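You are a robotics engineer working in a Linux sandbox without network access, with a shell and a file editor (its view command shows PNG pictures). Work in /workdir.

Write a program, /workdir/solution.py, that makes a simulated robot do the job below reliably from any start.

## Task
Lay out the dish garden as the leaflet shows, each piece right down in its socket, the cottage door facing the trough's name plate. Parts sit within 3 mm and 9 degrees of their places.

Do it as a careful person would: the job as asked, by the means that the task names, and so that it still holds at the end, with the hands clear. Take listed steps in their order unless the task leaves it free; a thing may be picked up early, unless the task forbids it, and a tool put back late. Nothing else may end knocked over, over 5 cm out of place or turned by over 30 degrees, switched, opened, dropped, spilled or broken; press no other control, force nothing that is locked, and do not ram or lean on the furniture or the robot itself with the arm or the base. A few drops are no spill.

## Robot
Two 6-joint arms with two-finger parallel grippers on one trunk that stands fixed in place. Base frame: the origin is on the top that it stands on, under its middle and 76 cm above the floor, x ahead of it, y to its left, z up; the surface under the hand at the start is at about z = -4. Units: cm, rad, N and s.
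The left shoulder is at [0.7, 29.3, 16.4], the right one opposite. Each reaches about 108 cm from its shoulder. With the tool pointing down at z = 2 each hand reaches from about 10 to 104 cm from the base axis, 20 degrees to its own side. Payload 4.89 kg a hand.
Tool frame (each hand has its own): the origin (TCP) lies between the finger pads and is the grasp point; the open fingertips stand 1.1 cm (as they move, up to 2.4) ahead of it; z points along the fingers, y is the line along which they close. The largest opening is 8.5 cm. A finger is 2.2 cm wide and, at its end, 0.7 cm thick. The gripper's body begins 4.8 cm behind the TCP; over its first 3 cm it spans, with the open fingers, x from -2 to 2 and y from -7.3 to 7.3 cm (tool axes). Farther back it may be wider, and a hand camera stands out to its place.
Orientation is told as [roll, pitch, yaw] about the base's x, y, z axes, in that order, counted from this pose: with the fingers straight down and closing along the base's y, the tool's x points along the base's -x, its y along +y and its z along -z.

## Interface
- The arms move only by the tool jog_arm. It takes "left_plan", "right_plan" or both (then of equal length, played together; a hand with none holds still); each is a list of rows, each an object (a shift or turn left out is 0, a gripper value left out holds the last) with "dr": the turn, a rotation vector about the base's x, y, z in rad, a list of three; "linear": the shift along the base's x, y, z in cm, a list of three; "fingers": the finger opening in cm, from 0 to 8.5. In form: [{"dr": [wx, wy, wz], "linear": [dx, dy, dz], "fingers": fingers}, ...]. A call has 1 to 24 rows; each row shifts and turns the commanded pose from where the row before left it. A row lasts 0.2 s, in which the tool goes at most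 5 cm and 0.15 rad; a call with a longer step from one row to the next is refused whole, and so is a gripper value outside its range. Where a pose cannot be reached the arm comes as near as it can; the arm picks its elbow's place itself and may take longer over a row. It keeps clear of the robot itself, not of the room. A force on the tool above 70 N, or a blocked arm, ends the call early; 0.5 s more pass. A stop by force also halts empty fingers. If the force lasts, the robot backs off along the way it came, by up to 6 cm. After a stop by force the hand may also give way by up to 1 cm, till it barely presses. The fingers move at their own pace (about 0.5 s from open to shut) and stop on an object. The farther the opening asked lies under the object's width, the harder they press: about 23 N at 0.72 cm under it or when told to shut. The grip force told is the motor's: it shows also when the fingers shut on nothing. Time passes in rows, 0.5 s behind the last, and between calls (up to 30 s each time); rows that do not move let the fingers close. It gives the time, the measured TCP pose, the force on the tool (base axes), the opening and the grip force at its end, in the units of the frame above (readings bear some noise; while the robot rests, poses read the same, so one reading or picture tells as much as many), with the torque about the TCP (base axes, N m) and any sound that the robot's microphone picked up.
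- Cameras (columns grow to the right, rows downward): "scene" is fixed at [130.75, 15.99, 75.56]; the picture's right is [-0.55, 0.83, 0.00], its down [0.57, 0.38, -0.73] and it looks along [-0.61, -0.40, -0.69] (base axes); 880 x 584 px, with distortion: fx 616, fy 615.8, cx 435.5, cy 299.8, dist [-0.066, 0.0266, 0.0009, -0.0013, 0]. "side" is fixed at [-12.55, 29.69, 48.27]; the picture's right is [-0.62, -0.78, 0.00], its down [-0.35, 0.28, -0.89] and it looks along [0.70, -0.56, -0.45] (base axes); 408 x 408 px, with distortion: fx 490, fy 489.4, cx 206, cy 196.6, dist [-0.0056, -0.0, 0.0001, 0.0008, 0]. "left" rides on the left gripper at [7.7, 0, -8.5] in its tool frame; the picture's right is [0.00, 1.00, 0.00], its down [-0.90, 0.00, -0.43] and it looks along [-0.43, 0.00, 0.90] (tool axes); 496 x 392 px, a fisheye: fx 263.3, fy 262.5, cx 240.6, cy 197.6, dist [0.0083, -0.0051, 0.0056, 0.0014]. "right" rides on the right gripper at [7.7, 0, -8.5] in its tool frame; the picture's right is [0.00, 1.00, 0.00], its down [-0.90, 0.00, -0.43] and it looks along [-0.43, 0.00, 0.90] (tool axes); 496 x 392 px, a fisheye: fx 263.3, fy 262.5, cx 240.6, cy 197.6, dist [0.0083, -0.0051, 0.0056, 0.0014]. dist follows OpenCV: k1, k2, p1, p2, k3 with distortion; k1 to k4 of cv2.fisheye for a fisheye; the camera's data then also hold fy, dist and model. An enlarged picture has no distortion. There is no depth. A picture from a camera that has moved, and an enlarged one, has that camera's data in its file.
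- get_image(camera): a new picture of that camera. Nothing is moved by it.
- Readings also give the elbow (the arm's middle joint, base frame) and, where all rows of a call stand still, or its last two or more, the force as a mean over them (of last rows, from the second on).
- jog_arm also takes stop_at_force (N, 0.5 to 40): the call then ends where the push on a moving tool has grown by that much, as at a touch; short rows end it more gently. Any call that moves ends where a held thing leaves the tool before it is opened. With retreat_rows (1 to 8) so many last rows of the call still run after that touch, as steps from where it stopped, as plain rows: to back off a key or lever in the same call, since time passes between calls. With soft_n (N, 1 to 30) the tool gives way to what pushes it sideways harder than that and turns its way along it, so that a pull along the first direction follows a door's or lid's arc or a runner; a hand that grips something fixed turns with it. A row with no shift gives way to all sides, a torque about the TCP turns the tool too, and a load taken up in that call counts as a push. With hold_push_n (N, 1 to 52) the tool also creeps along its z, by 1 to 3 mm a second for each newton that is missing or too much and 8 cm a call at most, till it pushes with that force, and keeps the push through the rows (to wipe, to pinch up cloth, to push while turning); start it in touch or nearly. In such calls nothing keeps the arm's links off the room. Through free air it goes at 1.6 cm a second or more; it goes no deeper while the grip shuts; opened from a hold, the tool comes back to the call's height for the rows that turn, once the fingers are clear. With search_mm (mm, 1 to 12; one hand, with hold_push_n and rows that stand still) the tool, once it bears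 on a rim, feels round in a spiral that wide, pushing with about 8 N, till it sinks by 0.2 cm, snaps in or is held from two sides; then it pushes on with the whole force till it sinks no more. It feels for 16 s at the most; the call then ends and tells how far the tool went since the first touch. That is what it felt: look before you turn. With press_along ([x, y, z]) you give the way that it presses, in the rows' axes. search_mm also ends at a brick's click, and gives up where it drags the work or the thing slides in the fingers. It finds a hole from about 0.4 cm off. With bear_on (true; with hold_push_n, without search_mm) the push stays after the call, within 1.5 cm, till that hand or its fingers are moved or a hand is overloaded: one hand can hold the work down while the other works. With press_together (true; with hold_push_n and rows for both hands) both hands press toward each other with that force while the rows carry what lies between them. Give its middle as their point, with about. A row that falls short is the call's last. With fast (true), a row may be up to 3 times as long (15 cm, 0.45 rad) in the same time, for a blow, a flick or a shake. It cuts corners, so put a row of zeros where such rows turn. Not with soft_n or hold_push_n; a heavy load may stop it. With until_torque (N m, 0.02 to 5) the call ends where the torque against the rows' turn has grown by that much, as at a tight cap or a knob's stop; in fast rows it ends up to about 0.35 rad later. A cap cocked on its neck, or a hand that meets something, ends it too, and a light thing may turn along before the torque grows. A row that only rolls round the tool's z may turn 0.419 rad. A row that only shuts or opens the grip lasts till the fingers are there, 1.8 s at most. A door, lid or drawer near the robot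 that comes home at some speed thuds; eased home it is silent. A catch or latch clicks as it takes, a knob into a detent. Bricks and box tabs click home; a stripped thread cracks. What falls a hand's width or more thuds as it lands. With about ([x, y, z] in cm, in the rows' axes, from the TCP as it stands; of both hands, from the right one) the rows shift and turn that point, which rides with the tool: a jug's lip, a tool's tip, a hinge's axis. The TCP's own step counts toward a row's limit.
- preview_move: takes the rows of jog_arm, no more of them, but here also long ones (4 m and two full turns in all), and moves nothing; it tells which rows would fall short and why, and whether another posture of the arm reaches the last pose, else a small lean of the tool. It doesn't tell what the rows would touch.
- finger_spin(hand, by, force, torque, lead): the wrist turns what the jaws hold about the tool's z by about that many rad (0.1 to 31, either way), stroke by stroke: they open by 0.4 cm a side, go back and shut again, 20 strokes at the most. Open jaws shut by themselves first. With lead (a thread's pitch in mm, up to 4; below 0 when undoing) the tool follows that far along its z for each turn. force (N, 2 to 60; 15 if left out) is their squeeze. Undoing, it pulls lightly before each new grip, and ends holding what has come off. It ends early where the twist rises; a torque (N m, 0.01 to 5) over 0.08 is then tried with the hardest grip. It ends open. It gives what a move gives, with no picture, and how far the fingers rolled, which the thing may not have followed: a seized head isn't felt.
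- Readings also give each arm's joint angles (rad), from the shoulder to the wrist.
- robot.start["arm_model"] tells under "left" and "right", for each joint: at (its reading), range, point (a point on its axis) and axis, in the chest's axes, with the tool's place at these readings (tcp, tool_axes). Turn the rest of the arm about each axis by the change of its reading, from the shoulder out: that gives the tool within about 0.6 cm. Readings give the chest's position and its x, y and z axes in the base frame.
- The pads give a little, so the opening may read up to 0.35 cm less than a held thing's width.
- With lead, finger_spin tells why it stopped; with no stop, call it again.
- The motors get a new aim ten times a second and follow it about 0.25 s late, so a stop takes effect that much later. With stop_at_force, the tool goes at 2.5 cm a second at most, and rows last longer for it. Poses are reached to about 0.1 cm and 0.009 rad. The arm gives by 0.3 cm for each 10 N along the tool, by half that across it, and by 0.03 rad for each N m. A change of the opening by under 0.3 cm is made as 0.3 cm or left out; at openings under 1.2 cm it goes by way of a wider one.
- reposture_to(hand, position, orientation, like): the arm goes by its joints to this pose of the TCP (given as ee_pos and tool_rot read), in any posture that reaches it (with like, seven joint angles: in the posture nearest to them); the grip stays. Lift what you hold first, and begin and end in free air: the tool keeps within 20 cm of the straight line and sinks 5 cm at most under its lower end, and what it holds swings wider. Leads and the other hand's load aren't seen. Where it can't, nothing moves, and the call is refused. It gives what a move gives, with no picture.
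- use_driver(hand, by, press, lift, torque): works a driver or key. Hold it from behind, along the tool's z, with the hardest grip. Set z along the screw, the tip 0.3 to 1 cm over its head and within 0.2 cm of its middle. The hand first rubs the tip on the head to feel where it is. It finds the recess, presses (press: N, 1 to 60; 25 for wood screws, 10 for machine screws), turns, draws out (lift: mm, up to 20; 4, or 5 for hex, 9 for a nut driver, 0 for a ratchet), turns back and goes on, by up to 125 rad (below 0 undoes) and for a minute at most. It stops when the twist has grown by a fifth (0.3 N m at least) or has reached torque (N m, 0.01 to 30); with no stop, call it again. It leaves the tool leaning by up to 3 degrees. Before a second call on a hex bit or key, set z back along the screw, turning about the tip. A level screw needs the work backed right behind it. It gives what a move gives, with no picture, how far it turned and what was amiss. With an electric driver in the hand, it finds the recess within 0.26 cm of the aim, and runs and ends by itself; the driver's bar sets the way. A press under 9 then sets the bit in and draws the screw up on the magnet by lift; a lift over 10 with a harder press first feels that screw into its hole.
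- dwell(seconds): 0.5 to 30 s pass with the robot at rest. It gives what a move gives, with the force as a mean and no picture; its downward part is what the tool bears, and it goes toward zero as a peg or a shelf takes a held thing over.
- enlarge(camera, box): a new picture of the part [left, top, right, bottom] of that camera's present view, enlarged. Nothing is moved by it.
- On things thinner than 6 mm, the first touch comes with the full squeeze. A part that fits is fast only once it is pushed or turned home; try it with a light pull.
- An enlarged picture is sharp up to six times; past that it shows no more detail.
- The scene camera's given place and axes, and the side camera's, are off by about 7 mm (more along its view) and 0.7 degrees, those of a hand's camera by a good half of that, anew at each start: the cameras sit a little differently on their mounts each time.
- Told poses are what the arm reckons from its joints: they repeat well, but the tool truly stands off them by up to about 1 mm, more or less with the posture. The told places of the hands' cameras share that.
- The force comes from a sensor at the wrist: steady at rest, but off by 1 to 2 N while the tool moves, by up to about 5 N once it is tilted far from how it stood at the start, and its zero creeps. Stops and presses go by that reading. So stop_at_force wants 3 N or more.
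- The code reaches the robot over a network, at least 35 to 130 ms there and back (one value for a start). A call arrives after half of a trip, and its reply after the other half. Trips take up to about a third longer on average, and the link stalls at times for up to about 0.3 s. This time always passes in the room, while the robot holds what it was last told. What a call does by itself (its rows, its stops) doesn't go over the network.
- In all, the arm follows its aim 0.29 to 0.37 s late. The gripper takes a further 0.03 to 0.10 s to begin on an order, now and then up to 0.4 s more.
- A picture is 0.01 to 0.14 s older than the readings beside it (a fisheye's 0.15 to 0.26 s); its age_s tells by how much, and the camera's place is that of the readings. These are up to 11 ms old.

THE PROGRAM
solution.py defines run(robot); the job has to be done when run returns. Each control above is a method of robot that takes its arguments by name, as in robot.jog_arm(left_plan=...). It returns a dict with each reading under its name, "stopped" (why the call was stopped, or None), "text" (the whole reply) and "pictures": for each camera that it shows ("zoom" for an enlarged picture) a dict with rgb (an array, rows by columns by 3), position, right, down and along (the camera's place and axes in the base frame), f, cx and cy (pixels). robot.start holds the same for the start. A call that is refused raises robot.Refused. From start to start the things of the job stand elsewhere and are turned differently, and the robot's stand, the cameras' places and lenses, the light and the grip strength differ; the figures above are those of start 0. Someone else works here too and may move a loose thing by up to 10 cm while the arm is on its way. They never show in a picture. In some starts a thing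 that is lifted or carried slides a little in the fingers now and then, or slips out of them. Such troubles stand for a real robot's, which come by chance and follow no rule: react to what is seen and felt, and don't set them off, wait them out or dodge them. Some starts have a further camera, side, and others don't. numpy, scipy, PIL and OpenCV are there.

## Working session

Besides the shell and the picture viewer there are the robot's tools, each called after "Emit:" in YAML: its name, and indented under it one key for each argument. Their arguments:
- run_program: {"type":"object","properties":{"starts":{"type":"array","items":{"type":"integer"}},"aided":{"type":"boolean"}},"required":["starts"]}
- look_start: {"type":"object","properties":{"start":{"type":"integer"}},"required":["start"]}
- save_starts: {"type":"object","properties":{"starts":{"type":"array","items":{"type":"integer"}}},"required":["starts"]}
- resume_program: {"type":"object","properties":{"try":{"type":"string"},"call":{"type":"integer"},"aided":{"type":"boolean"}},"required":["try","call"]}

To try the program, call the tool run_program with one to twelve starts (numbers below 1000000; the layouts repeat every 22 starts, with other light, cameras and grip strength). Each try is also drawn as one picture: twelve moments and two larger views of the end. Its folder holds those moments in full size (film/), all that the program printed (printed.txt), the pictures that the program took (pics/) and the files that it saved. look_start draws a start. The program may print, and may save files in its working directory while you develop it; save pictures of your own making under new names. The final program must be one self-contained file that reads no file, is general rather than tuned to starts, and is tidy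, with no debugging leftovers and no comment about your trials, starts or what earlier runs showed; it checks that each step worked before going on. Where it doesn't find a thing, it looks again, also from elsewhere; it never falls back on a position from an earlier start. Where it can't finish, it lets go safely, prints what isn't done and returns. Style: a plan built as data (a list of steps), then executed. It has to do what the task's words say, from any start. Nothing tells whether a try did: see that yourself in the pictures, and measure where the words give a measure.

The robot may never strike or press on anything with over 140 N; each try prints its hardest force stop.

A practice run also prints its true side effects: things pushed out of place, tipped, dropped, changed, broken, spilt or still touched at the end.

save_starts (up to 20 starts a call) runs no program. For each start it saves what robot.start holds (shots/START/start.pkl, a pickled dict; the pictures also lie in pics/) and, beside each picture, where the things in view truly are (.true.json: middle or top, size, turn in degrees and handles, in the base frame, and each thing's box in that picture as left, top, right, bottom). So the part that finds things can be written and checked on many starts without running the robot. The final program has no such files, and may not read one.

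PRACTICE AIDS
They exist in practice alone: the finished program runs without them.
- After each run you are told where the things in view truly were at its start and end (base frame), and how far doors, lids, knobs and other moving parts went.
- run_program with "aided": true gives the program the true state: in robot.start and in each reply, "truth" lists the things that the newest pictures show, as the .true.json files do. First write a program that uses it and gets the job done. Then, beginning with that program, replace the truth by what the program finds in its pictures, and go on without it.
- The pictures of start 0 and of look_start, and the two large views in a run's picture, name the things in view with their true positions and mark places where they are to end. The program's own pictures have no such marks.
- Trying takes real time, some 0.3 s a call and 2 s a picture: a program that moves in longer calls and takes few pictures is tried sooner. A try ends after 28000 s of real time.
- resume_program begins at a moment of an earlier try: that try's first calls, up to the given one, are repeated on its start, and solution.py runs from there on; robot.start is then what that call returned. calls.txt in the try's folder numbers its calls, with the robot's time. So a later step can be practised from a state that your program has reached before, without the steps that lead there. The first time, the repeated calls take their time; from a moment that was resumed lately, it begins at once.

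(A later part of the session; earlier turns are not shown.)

View /workdir/v/a.png

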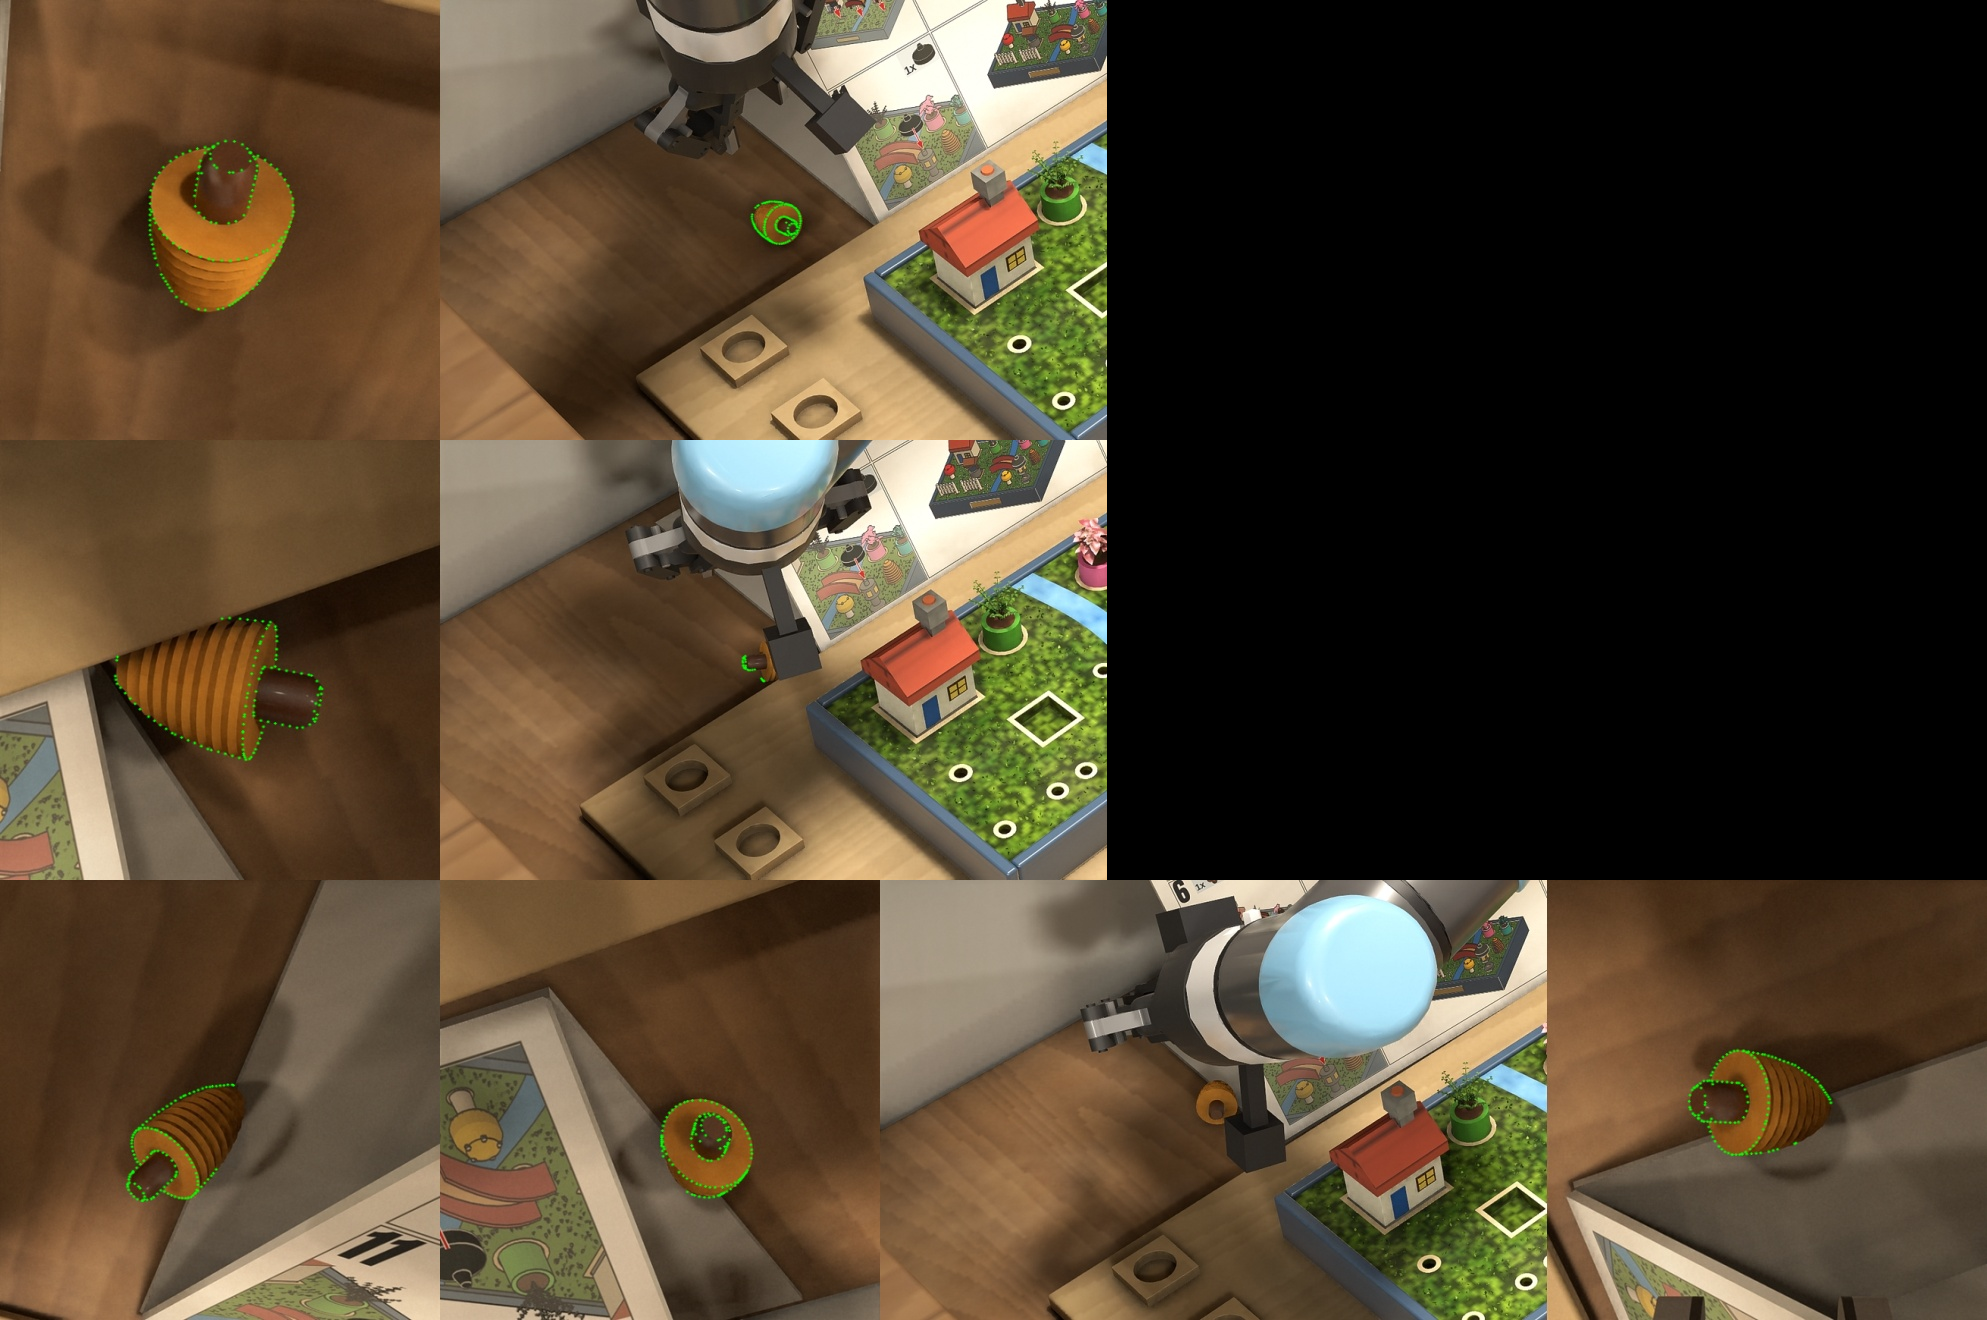

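```bash
cd /workdir; ls; wc -l src/*.py; cat build.py
```

```text
__pycache__
build.py
dev
pics
runs
shots
snap
solution.py
src
start0
v
   148 src/a_geometry.py
   120 src/b_arm.py
   210 src/c_space.py
    52 src/d_paints.py
    90 src/e_shapes.py
   344 src/f_sight.py
   187 src/g_kit.py
   179 src/h_bench.py
   209 src/i_finding.py
   247 src/j_moves.py
   114 src/k_rig.py
    24 src/l_plan.py
   222 src/m_scout.py
   311 src/n_job.py
  2457 total
import glob,sys,re
src='\n\n'.join(open(f).read() for f in sorted(glob.glob('/workdir/src/[a-z]_*.py')))
if 'final' in sys.argv: src=''.join(l for l in src.splitlines(True) if '#DBG' not in l)
else: src+=open('/workdir/dev/tail.py').read()
open('/workdir/solution.py','w').write(src); compile(src,'solution.py','exec'); print(len(src.splitlines()),'lines')
```

```bash
cd /workdir; cat src/n_job.py
```

```text
# ---------------------------------------------------------------- taking and seating pieces

ATTEMPTS, DESCENTS = 10, 3
HOVER, FAR = 0.9, 90.0
# How far a pose usually strays, and how far it may: along and then round the axes of the tool, or of the base.
IN_HAND = (0.15, 0.05, 0.15, 0.015, 0.06, 0.03), (0.35, 0.08, 0.35, 0.04, 0.2, 0.05)
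BY_LEAVES = (0.15, 0.08, 0.15, 0.04, 0.06, 0.04), (0.35, 0.15, 0.35, 0.13, 0.2, 0.13)
IN_SOCKET = (0.08, 0.08, 0.08, 0.02, 0.02, 0.04), (0.4, 0.4, 0.5, 0.15, 0.15, 0.1)
SEATED_SHIFT, SEATED_TURN = 0.25, 6.5 * DEG


class Gardener(Scout):
    """Takes the pieces and seats them. While a piece is held, `grip` is its pose in the tool's frame."""

    def __init__(self, robot):
        super().__init__(robot)
        self.grip, self.squeeze, self.inspected = None, 0.0, False

    @property
    def tool(self):
        return self.rig.tool(self.side)

    def support_of(self, piece):
        return next((other for other in self.pieces if other.kind.name == piece.step.on), None)

    def place_of(self, piece):
        support = self.support_of(piece)
        return (self.place_of(support) if support else self.space.trough) @ pose(piece.step.foot)

    def base_of(self, piece):
        """The shape and pose of what a piece goes on."""
        support = self.support_of(piece)
        return (support.kind.shape, support.frame) if support else (RINGS, self.space.trough)

    def planner(self, piece):
        self.mind_pieces()
        return Planner(self.space, piece.kind, self.others(piece), piece.shunned)

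    def approach(self, piece, goal):
        """Chooses a move and brings the hand over the piece; gives None if the piece isn't as it seemed."""
        planner, seen = self.planner(piece), NO_MOVE
        for looks_left in (2, 1, 0):
            move = planner.best(piece.frame, goal)
            if not move.side:
                if piece.studied and goal is not None:
                    self.make_room(piece)
                raise Setback("no hand can take it where it lies")
            note("move", piece, move)  #DBG
            self.use(move.side)
            self.space.riding[move.side] = coarse_hand_balls(move.pinch.span)
            self.go(move.postures[0], move.pinch.span)
            if not looks_left or seen.side == move.side and joint_distance(seen.postures[0], move.postures[0]) < 20:
                return move
            if not self.confirm(piece):
                return None
            seen = move

    def make_room(self, piece):
        """Moves the loose piece aside that lies nearest to this one or to its place."""
        spots = np.array([piece.middle, self.place_of(piece)[:3, 3]])
        loose = [other for other in self.others(piece) if not other.seated]
        gaps = {other: np.linalg.norm(spots - other.middle, axis=1).min() for other in loose}
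        if gaps and gaps[nearest := min(gaps, key=gaps.get)] < 14 and self.locate(nearest):
            self.handle(nearest, None)

    def is_holding(self):
        return self.held is not None and self.rig.opening(self.side) > self.squeeze + 0.2

    def pick(self, piece, move):
        """Takes the piece and lifts it."""
        rig, side = self.rig, self.side
        if rig.feel(side, move.take, 0.5, 8):
            rig.glide(side, move.take, 0.3)
        elif apart(self.tool, move.take)[0] < 0.4:
            rig.glide(side, shifted(self.tool, 0.15 * Z), 0.3)
        else:
            raise Setback("the hand met something on its way down")
        self.squeeze = 0.0 if move.purpose == "fetch" else max(move.pinch.width - 1.0, 0.0)
        rig.grip(side, self.squeeze)
        note("gripped", rig.opening(side), move.pinch.width, rig.reading[side + "_force"])  #DBG
        self.held, self.grip = piece, inv(self.tool) @ piece.frame
        if not self.is_holding():
            piece.rejected.append((piece.middle, UNSEEN))
            raise Setback("the fingers closed on nothing")
        piece.rejected.clear()
        self.space.loaded, self.space.riding[side] = side, loaded_hand_balls(piece.kind, move.pinch, self.grip)
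        rig.glide(side, shifted(self.tool, 1.8 * Z), 0.5)
        rig.glide(side, tool_at(side, move.postures[0])[0])

    def sight(self, piece, goal, base):
        """Measures how the piece sits in the hand; gives the goal as the hand's camera sees it, by its base."""
        shape = piece.kind.shape
        piece.frame = self.tool @ self.grip
        spot = carry(piece.frame, Z)
        own, scene = (self.unhidden(self.look(name, spot, shape.radius + 3.0), piece) for name in (self.side, "scene"))
        if base and own:
            offset = displacement(own[0], *base, [(shape, piece.frame)])
            goal = shifted(goal, offset)
            scene = [registered(view, base[0], shifted(base[1], offset), [(shape, piece.frame)]) for view in scene]
        views = [replace(view, slack=0.02) for view in own] + scene
        spreads = BY_LEAVES if piece.kind.leafy else IN_HAND
        frame, agreed = fit_about(shape, piece.frame, views, self.tool[:3, :3], *spreads)
        note("sight", piece, Finding(agreed, frame, False), "moved", frame[:3, 3] - piece.frame[:3, 3], apart(frame, piece.frame)[1] / DEG, views=views, extra=base and own and (base[0], shifted(base[1], offset), replace(own[0], blockers=[b for b in own[0].blockers if b[0] is not base[0]] + [(shape, frame)])))  #DBG
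        if agreed < (0.5 if piece.kind.leafy else FAINT):
            raise Setback("it doesn't sit in the hand as it should")
        piece.frame, self.grip = frame, inv(self.tool) @ frame
        return goal if piece.kind.repeats else pose(goal[:3, 3], swing(frame[:3, 2], Z) @ frame[:3, :3])

    def bring_over(self, piece, goal, height, base=None):
        """Holds the piece at a height over a goal, by sight; gives the tool's pose that would put it there."""
        rig, side, aim = self.rig, self.side, goal @ inv(self.grip)
        for _ in range(3):
            if not rig.feel(side, shifted(aim, height * Z), 0.5, 6):
                rig.glide(side, shifted(self.tool, HOVER * Z), 0.5)
            before, seen = aim, self.sight(piece, goal, base)
            aim = seen @ inv(self.grip)
            if not self.planner(piece).has_room(side, aim, rig.opening(side)):
                raise Setback("the hand has no room to set it down")
            if np.all(np.less(apart(before, aim), (0.6, 7 * DEG))):
                break
        return aim

    def insert(self, piece, goal):
        """Lowers the piece into its socket, and feels for the socket where it meets the rim."""
        rig, side, depth = self.rig, self.side, piece.step.depth

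        def press(force):
            rig.feel(side, shifted(aim, -0.6 * Z), 0.12, force)
            note("touch", (self.tool - aim)[:3, 3], rig.reading[side + "_force"], bool(rig.reading["stopped"]))  #DBG
            return self.tool[2, 3] - aim[2, 3]

        for _ in range(DESCENTS):
            aim = self.bring_over(piece, goal, depth + HOVER, self.base_of(piece))
            if rig.feel(side, shifted(aim, (depth + 0.4) * Z), 0.3, 6):
                rig.glide(side, shifted(aim, (depth + 0.3) * Z), 0.3)
            short = press(4)
            if short > max(0.3, depth - 0.6):
                rig.jog(side, [STILL] * 3, hold_push_n=10, search_mm=3.5, press_along=[0, 0, -1])
                note("search", (self.tool - aim)[:3, 3], rig.reading[side + "_force"], rig.reading["text"].split("search")[-1][:90].replace("\n", " "))  #DBG
                short = self.tool[2, 3] - aim[2, 3]
            if short > 0.15:
                short = press(8)
            if short < 0.3:
                return
            rig.glide(side, shifted(self.tool, (depth + HOVER - short) * Z), 0.4)
        raise Setback("it doesn't go into its socket")

    def set_down(self, aim):
        """Lowers the tool toward a pose, and on till what it holds bears on the table."""
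        if self.rig.feel(self.side, shifted(aim, 0.7 * Z), 0.5, 5):
            self.rig.feel(self.side, shifted(aim, -2.0 * Z), 0.12, 4)

    def rise(self):
        self.mind_pieces()
        self.rig.glide(self.side, raised(self.space, self.tool, self.space.riding[self.side]), 1.5)

    def let_go(self, opening):
        if self.held:
            self.held.frame = self.tool @ self.grip
        self.held = self.space.loaded = None
        self.rig.grip(self.side, opening)
        self.space.riding[self.side] = coarse_hand_balls(self.rig.opening(self.side))
        self.rise()

    def sits_right(self, piece, frame):
        place, middle = self.place_of(piece), piece.kind.shape.middle
        turn = min(apart(frame, like)[1] for like in place @ piece.kind.same) if piece.kind.repeats else tilt_of(frame)
        return np.linalg.norm(carry(frame, middle) - carry(place, middle)) < SEATED_SHIFT and turn < SEATED_TURN

    def check(self, piece, from_above=True):
        """Looks whether a piece sits right down in its place; where that is in doubt, from further sides too."""
        shape, views = piece.kind.shape, self.watch_trough()
        place = self.place_of(piece)
        spot, radius = carry(place, shape.middle), 8.0
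        for skip in (0, 1)[1 - from_above:]:
            views += self.look_round(spot, radius, 2, skip) if skip else self.look(self.side, spot, radius)
            shown = [registered(view, RINGS, self.space.trough, [(shape, place)])
                     for view in self.unhidden(views, piece)]
            frame, agreed = fit_about(shape, place, shown, np.eye(3), *IN_SOCKET)
            if piece.kind.repeats == 1 and facing(shape, frame, shown) < 0:
                frame = frame @ HALF_TURN
            note("check", piece, Finding(agreed, frame, False), "off", carry(frame, shape.middle) - spot, views=shown)  #DBG
            if agreed > CLEAR and self.sits_right(piece, frame):
                break
        rival = Search(piece.kind, shown, spot, 1.6, self.space).tumbled() if agreed < CLEAR else UNSEEN
        if rival.quality > agreed + 0.03:
            agreed, frame, _ = rival
            note("rival", piece, rival)  #DBG
        if agreed < POSSIBLE or not self.sits_right(piece, frame):
            piece.found(Finding(SURE, frame, False), studied=agreed > LIKELY)
        else:
            piece.frame, piece.studied, piece.seated = place, True, True

    def recover(self, piece):
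        """Frees the hand after a setback; what it still holds is set down on the open table."""
        rig, side = self.rig, self.side
        with suppress(Setback):
            if self.is_holding():
                self.rise()
                self.go(self.planner(piece).parking(side, self.tool))
        with suppress(Setback):
            if self.is_holding():
                corners = carry(self.tool @ self.grip, piece.kind.body.corners)
                self.set_down(shifted(self.tool, (ground_under(self.space.trough, corners) - corners[:, 2]).max() * Z))
        slipped = self.held and not self.is_holding()
        with suppress(Setback):
            self.let_go(max(rig.opening(side), self.squeeze + 1.0) + 1.0)
        piece.standing = piece.studied = False
        if slipped and np.linalg.norm((piece.frame - self.place_of(piece))[:2, 3]) < 1.0:
            self.check(piece)
        elif slipped:
            piece.lost(np.r_[piece.middle[:2], ground_under(self.space.trough, piece.middle) + 1.5])

    def handle(self, piece, goal):
        """Takes a piece to a goal or a step nearer to it; with no goal, to the open table."""
        move, self.inspected = None, False
        try:
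            move = self.approach(piece, goal)
            if move:
                self.carry_out(piece, move)
        except TROUBLES as trouble:
            note("SETBACK", piece, trouble, "" if isinstance(trouble, Setback) else _tb.format_exc())  #DBG
            print(f"{piece.kind.name}: {trouble}")
            piece.shunned += [move] if move else []
            self.recover(piece)

    def carry_out(self, piece, move):
        goal = move.put @ inv(move.take) @ piece.frame
        self.pick(piece, move)
        self.go(move.postures[2])
        if move.purpose == "seat":
            piece.frame, trough = self.tool @ self.grip, self.space.trough.copy()
            self.watch_trough()
            if apart(trough, self.space.trough)[0] > 2.0:
                raise Setback("the trough has been moved")
            self.insert(piece, self.space.trough @ inv(trough) @ goal)
            self.let_go(max(move.pinch.span, self.rig.opening(self.side) + 0.8))
            self.check(piece)
        else:
            upright = move.purpose == "stage" and tilt_of(goal) < 0.1
            self.set_down(self.bring_over(piece, goal, HOVER + 0.3) if upright else goal @ inv(self.grip))
            self.let_go(max(move.pinch.span, self.rig.opening(self.side) + 0.8))
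            piece.found(Finding(SURE, piece.frame, upright or piece.standing))

    def bring_near(self, piece):
        """Fetches a far piece early, if the arm would have no room for it once the pieces before it stand."""
        shoulders = [carry(MIRROR[side], SHOULDER) for side in SIDES]
        if piece.frame is None or np.linalg.norm(piece.middle - shoulders, axis=1).min() < FAR:
            return
        built = [replace(other, frame=self.place_of(other)) for other in self.pieces[:self.pieces.index(piece)]]
        later = copy(self.space)
        later.tall = tall_solids(built)
        move = Planner(later, piece.kind, built, []).toward(piece.frame, self.place_of(piece))
        if later.tall and (move.purpose in (None, "fetch") or later.link_room(move.side, move.postures[:2]).min() < 0):
            spot = piece.middle
            for _ in range(3):
                if self.locate(piece) and np.linalg.norm(piece.middle - spot) < 10:
                    self.handle(piece, None)

    def seat(self, piece):
        """Works on a piece till it is seen to sit in its place."""
        support = self.support_of(piece)
        for _ in range(ATTEMPTS):
            if piece.seated or support and not support.seated or not self.locate(piece):
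                return
            self.handle(piece, self.place_of(piece))

    def inspect(self):
        """Looks the whole garden over, and checks closely each piece that doesn't seem to sit as it was left."""
        if self.inspected:
            return
        self.rest()
        views = self.watch_trough()
        for sight in ((100, 50), (180, 55)):
            views += self.look_from(self.space.trough[:3, 3] + 2 * Z, 16, sight, 32)
        views = [registered(view, RINGS, self.space.trough, in_the_way(self.pieces)) for view in views]
        for piece in [piece for piece in self.pieces if piece.seated]:
            shape, shown = piece.kind.shape, self.unhidden(views, piece)
            fit = refine(shape, piece.frame, shown, near(piece.frame, 0.15, 0.05, about=shape.middle), (0.3, 0.15))
            note("inspect", piece, Finding(quality(shape, fit, shown), fit.frame, False), "off", carry(fit.frame, shape.middle) - piece.middle)  #DBG
            covered = any(other.seated and self.support_of(other) is piece for other in self.pieces)
            if not covered and (quality(shape, fit, shown) < 0.6 or not self.sits_right(piece, fit.frame)):
                self.check(piece, from_above=False)
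        self.inspected = True


# ---------------------------------------------------------------- the job

def make_plan(pieces):
    """The steps of the job, each a method of the gardener with its arguments."""
    seating = [(Gardener.seat, piece) for piece in pieces]
    return [(Gardener.find_the_pieces,), *[(Gardener.bring_near, piece) for piece in pieces], *seating,
            *[(Gardener.inspect,), *seating] * 2, (Gardener.rest,)]


def run(robot):
    gardener = Gardener(robot)
    try:
        gardener.find_the_trough()
    except TROUBLES as trouble:
        note("START SETBACK", trouble, _tb.format_exc())  #DBG
        print(f"Not done: nothing is laid out, because {trouble}")
        return
    for action, *arguments in make_plan(gardener.pieces):
        try:
            action(gardener, *arguments)
        except TROUBLES as trouble:
            note("STEP SETBACK", action.__name__, trouble, "" if isinstance(trouble, Setback) else _tb.format_exc())  #DBG
            print(f"{action.__name__.replace('_', ' ')}: {trouble}")
    left = [piece.kind.name for piece in gardener.pieces if not piece.seated]
    print("Not done: " + ", ".join(left) if left else "Every piece was seen to sit in its place.")
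```

```bash
cd /workdir; cat src/j_moves.py
```

```text
# ---------------------------------------------------------------- choosing how to take a piece and where to put it

# `take` is the tool's pose at the piece, `put` its pose where the piece is set down. A move's `purpose` is
# to seat the piece, to stage it on the open table for a better hold, or to fetch it there by any pinch.
Move = namedtuple("Move", "cost side pinch take put postures purpose")
NO_MOVE = Move(np.inf, *[None] * 6)
Reach = namedtuple("Reach", "costs low high")
STAGE_AIMS = [(-14, 25), (-30, 26), (2, 25)]
GOOD_MOVE, STAGING_COST = 4.0, 1.5
# The leaflet is light and loose. Where there is no other way to a piece, the arm may brush it back this far.
LEAFLET_GIVE = 1.3


def top_of(solid):
    return solid.frame[2, 3] + np.abs(solid.frame[2, :3]) @ solid.half


def tall_solids(pieces):
    return [solid for piece in pieces for solid in placed(piece.kind.bulk, piece.frame) if top_of(solid) > CLUTTER_TOP]


def ceiling_at(space, point):
    """The height above which a hand or its load is free to travel near a point."""
    tops = [top_of(solid) for solid in space.tall if np.linalg.norm((solid.frame[:3, 3] - point)[:2]) < 8]
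    return max([CLUTTER_TOP] + tops) + MARGIN + 0.2


def raised(space, tools, balls):
    """Tool poses lifted straight up, till these balls that ride on the tool are free to travel."""
    lowest = (carry(tools, balls[:, :3])[..., 2] - balls[:, 3]).min(-1)
    ceiling = ceiling_at(space, tools.reshape(-1, 4, 4)[0, :3, 3])
    return shifted(tools, np.maximum(ceiling - lowest, 2.0)[..., None] * Z)


def loaded_hand_balls(kind, pinch, grip):
    """The balls of a hand and of the piece that it holds; `grip` is the piece's pose in the tool's frame."""
    return np.vstack([coarse_hand_balls(pinch.width), [*carry(grip, kind.shape.middle), kind.shape.radius - 0.6]])


def squared(kind, frame):
    """The frame of a round piece turned about its own axis so that its y is level."""
    if kind.repeats or tilt_of(frame) < 0.01:
        return frame
    return frame @ pose(rotation=spin(np.arctan2(frame[2, 1], frame[2, 0]) * Z))


def shortfall(room, least, enough):
    """A cost that is 0 from `enough` on, grows to 1 at `least`, and is infinite below."""
    return np.where(room < least, np.inf, np.clip((enough - room) / (enough - least), 0, 1))


def cheapest(moves):
    return min([NO_MOVE, *moves], key=lambda move: move.cost)


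class Planner:
    """Weighs all holds of both hands on a kind of piece, at poses where it is or might be put.

    `shunned` lists the moves that have failed; holds like theirs cost more.
    """

    def __init__(self, space, kind, others, shunned):
        self.space, self.kind, self.others, self.shunned = space, kind, others, shunned
        self.ground = placed([TABLE], space.room) + placed(TRAY, space.trough)
        self.things = space.furniture() + [solid for other in others for drop in (0, 1.5)
                                           for solid in placed(other.kind.bulk, shifted(other.frame, -drop * Z))]
        self.known = {}

    def reaches(self, frame):
        """For each pinch and hand, the cost and the joints of every hold in every like position of the piece."""
        key = frame.tobytes()
            self.known[key] = [self._reach(frame, holds) for holds in self.kind.holds]

    def _reach(self, frame, holds):
        tools = (frame @ self.kind.same @ holds.tools[:, None]).reshape(-1, 4, 4)
        middle, pinch = carry(frame, self.kind.body.middle), holds.pinch
        tilts = angle_between(tools[:, :3, 2], -Z)
        sight = unit(carry(tools, CAMERA_IN_TOOL[:3, 3]) - middle)
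        costs = np.where(tilts < 75 * DEG, 0.4 * tilts ** 2 + 0.25 * sight[:, 2] ** 2 + np.abs(tools[:, 2, 1]), np.inf)
        high = raised(self.space, tools, coarse_hand_balls(pinch.span))
        clear = ceiling_at(self.space, middle) - carry(frame, self.kind.shape.corners)[:, 2].min()
        high[:, 2, 3] = np.maximum(high[:, 2, 3], tools[:, 2, 3] + clear)
        joints = {side: self._joints(side, tools, high, np.isfinite(costs)) for side in SIDES}
        costs[np.isnan(joints["left"][0, :, 0]) & np.isnan(joints["right"][0, :, 0])] = np.inf
        corners = np.array([[x, sign * (pinch.width / 2 + y), fingertip(pinch.width), 0]
                            for x in (-PAD_HALF, PAD_HALF) for y in (0, 0.6) for sign in (-1, 1)])
        hand = np.vstack([hand_balls(pinch.span), LINK_BALLS[4]])
        for solids, balls, least, enough in ((self.ground, corners, 0.01, 0.3), (self.ground, hand, 0.12, 0.4),
                                             (self.things, hand, 0.25, 1.2)):
            live = np.flatnonzero(np.isfinite(costs))
            solids = [solid for solid in solids if distance_to([solid], middle, 30.0) < 30]
            gaps = distance_to(solids, carry(tools[live], balls[:, :3]), 6.0) - balls[:, 3]
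            costs[live] += 0.7 * shortfall(gaps.min(1), least, enough)
        shape = (len(holds.tools), len(self.kind.same))
        return {side: Reach((costs + self._arm_costs(side, q, np.isfinite(costs))).reshape(shape),
                            *np.nan_to_num(q).reshape(2, *shape, 6)) for side, q in joints.items()}

    @staticmethod
    def _joints(side, low, high, wanted):
        """The joints at the low and the high poses; not a number where the arm can't go from one to the other."""
        joints = np.full((2, len(low), 6), np.nan)
        (below, low_ok), (above, high_ok) = joints_for(side, low[wanted]), joints_for(side, high[wanted])
        steady = (joint_distance(below, above) < 50) & (np.minimum(wrist_reach(below), wrist_reach(above)) > 9)
        good = low_ok & high_ok & steady
        joints[:, np.flatnonzero(wanted)[good]] = below[good], above[good]
        return joints

    def _arm_costs(self, side, joints, wanted):
        costs = np.where(wanted & np.isfinite(joints[0, :, 0]), 0, np.inf)
        for postures, least in zip(joints, (-MARGIN, 0)):
            live = np.flatnonzero(np.isfinite(costs))
            if len(live):
                q = postures[live]
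                room = self.space.working_room(side, q)
                costs[live] += (0.2 * shortfall(room, least, 3.0) + 1.5 * np.maximum(-room, 0)
                                + 0.3 * shortfall(np.minimum(q - JOINT_LOW, JOINT_HIGH - q).min(1), 0, 0.25))
        return costs

    def hop(self, start, end, purpose):
        """The cheapest move of the piece from one pose to another."""
        best, same = NO_MOVE, self.kind.same
        for holds, here, there in zip(self.kind.holds, self.reaches(start), self.reaches(end)):
            for side in SIDES:
                first, second, rows = here[side], there[side], np.arange(len(holds.tools))
                taking = first.costs + joint_distance(first.high, self.space.postures[side]) / 300
                for failed in self.shunned:
                    taking += 2.0 * (failed.side == side) * (joint_distance(first.low, failed.postures[1]) < 12)
                i = taking.argmin(1)
                leaving = second.costs + joint_distance(second.high, first.high[rows, i][:, None]) / 300
                j = leaving.argmin(1)
                costs = holds.costs + taking[rows, i] + leaving[rows, j]
                for k in np.argsort(costs)[:8]:
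                    if costs[k] < best.cost:
                        a, b = (k, i[k]), (k, j[k])
                        postures = np.array([first.high[a], first.low[a], second.high[b], second.low[b]])
                        take, put = start @ same[i[k]] @ holds.tools[k], end @ same[j[k]] @ holds.tools[k]
                        cost = costs[k] + self._detour(side, postures)
                        best = cheapest([best, Move(cost, side, holds.pinch, take, put, postures, purpose)])
        return best

    def _detour(self, side, postures):
        """A cost for the way from taking to putting, by how far the straight move would cut into the furniture."""
        return np.clip(-self.space.link_room(side, np.linspace(postures[0], postures[2], 9)).min() / 7, 0, 1.5)

    @cached_property
    def stage_spots(self):
        """Free spots on the open table, where a piece can be set down to be taken anew."""
        offsets = level_grid((-6, 6), (-2, 8), 0, 2.0).reshape(-1, 3)
        grids = [carry(self.space.room, offsets + [*aim, TABLE_Z]) for aim in STAGE_AIMS]
        return [grid[np.argmax(distance_to(self.things, grid + 1.5 * Z, 8.0) - 0.05 * np.linalg.norm(offsets, axis=1))]
                for grid in grids]

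    def stagings(self, spot, upright):
        """Poses in which the piece stands, or lies, at a spot."""
        if upright:
            turns = spin(np.outer(np.arange(0, 180, 45) * DEG if self.kind.repeats else [0], Z))
        else:
            sides = spin(np.pi / 2 * Y) @ spin(np.outer([0, np.pi / 2] if self.kind.repeats in (1, 2) else [0], Z))
            turns = (spin(np.outer(np.arange(0, 360, 45) * DEG, Z))[:, None] @ sides).reshape(-1, 3, 3)
        return [pose(spot - (self.kind.body.corners @ turn[2]).min() * Z, turn) for turn in turns]

    def way(self, start, goal, lying=True):
        """The first move of the cheapest way to the goal, by way of lying and standing on the open table if need be."""
        best = self.hop(start, goal, "seat")
        for upright in (True, False)[:1 + lying]:
            for spot in self.stage_spots:
                if best.cost < (GOOD_MOVE if best.purpose == "seat" else 2 * GOOD_MOVE + STAGING_COST):
                    return best
                for stage in self.stagings(spot, upright):
                    move = self.hop(start, stage, "stage")
                    if move.cost < best.cost:
                        onward = self.hop(stage, goal, "seat") if upright else self.way(stage, goal, False)
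                        best = cheapest([best, move._replace(cost=move.cost + STAGING_COST + onward.cost)])
        return best

    def fetch(self, frame):
        """A move that pinches the piece from any side, however it lies, and takes it to the open table."""
        corners = carry(frame, self.kind.body.corners)
        middle = np.array([*carry(frame, self.kind.body.middle)[:2], corners[:, 2].min()])
        spread = np.linalg.norm(carry(frame, self.kind.shape.corners)[:, :2] - middle[:2], axis=1).max()
        size = np.ptp(self.kind.body.corners, axis=0).min(), np.ptp(corners[:, 2]), min(2 * spread + 0.6, WIDEST)
        bare = copy(self.space)
        bare.clutter = TABLE
        bare.tall = self.ground[1:] + [solid for other in self.others for solid in placed(other.kind.bulk, other.frame)]
        for step, give in ((10, 0), (2.5, 0), (2.5, LEAFLET_GIVE)):
            bare.fixtures = {**FURNITURE, "leaflet": placed([FURNITURE["leaflet"]], pose(-give * Y))[0]}
            planner = Planner(bare, Lump(*size, step), self.others, self.shunned)
            move = cheapest(planner.hop(pose(middle, spin(turn * DEG * Z)), pose(self.stage_spots[0]), "fetch")
                            for turn in np.arange(0, 15, min(step, 5)))
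            if move.side:
                break
        return move

    def toward(self, frame, goal):
        move = self.way(squared(self.kind, frame), goal)
        for turn in (5, 10):
            if move.cost > 2 * GOOD_MOVE + STAGING_COST and not self.kind.repeats and tilt_of(frame) < 0.1:
                move = cheapest([move, self.way(frame @ pose(rotation=spin(turn * DEG * Z)), goal, False)])
        return move if move.side else self.fetch(frame)

    def aside(self, frame):
        """A move that takes the piece to the open table as it is."""
        lowest = (self.kind.body.corners @ frame[2, :3]).min()
        move = cheapest(self.hop(frame, pose(spot - lowest * Z, frame[:3, :3]), "stage") for spot in self.stage_spots)
        return move if move.side else self.fetch(frame)

    def has_room(self, side, tool, opening):
        """Whether the hand can be at this pose, or all but."""
        q, reachable = joints_for(side, tool)
        balls = hand_balls(opening)
        gaps = distance_to(self.ground + self.things, carry(tool, balls[:, :3])) - balls[:, 3]
        return reachable[0] and gaps.min() > -0.35 and self.space.link_room(side, q)[0] > -MARGIN - 0.3

    def parking(self, side, tool):
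        """The nearest posture from which the tool, leaning as it does, can come down on a free spot of the table."""
        tools = np.array([pose([*spot[:2], tool[2, 3]], spin(yaw * DEG * Z) @ tool[:3, :3])
                          for spot in self.stage_spots for yaw in range(0, 360, 20)])
        low = tools.copy()
        low[:, 2, 3] = TABLE_Z + 2
        joints = self._joints(side, low, tools, np.full(len(tools), True))
        travel = joint_distance(np.nan_to_num(joints[1]), self.space.postures[side])
        costs = self._arm_costs(side, joints, True) + travel / 300
        if np.isinf(costs.min()):
            raise Setback("no free spot is in reach")
        return joints[1, costs.argmin()]

    def is_passable(self, move, frame):
        """Whether the arm finds its ways for a move, with the other arm at rest."""
        space, side = copy(self.space), move.side
        space.postures = {**RESTS, side: self.space.postures[side]}
        space.riding = {**self.space.riding, side: coarse_hand_balls(move.pinch.span)}
        if not space.route(side, move.postures[0], 80):
            return False
        space.postures[side], space.loaded = move.postures[0], side
        space.riding[side] = loaded_hand_balls(self.kind, move.pinch, inv(move.take) @ frame)
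        return bool(space.route(side, move.postures[2], 80))

    def best(self, frame, goal=None):
        """The best passable move toward a goal, or just out of the way."""
        for _ in range(6):
            move = self.aside(frame) if goal is None else self.toward(frame, goal)
            if not move.side or self.is_passable(move, frame):
                return move
            self.shunned.append(move)
        return NO_MOVE
```

```bash
cd /workdir; python build.py final; grep -n "DBG\|note(" solution.py | head; awk 'length>120' solution.py | wc -l; python -m pyflakes solution.py 2>&1 | head; cp solution.py snap/final_10.py; ls runs | tail -5; ls snap
```

```text
2464 lines
0
python3.13: No module named pyflakes
030_start274
030_start28
030_start30
030_start96
030_start99
final_10.py
old_m_job.py
src_01
src_02
src_03
src_04
src_05
src_06
src_07
src_08
src_09
src_10
```

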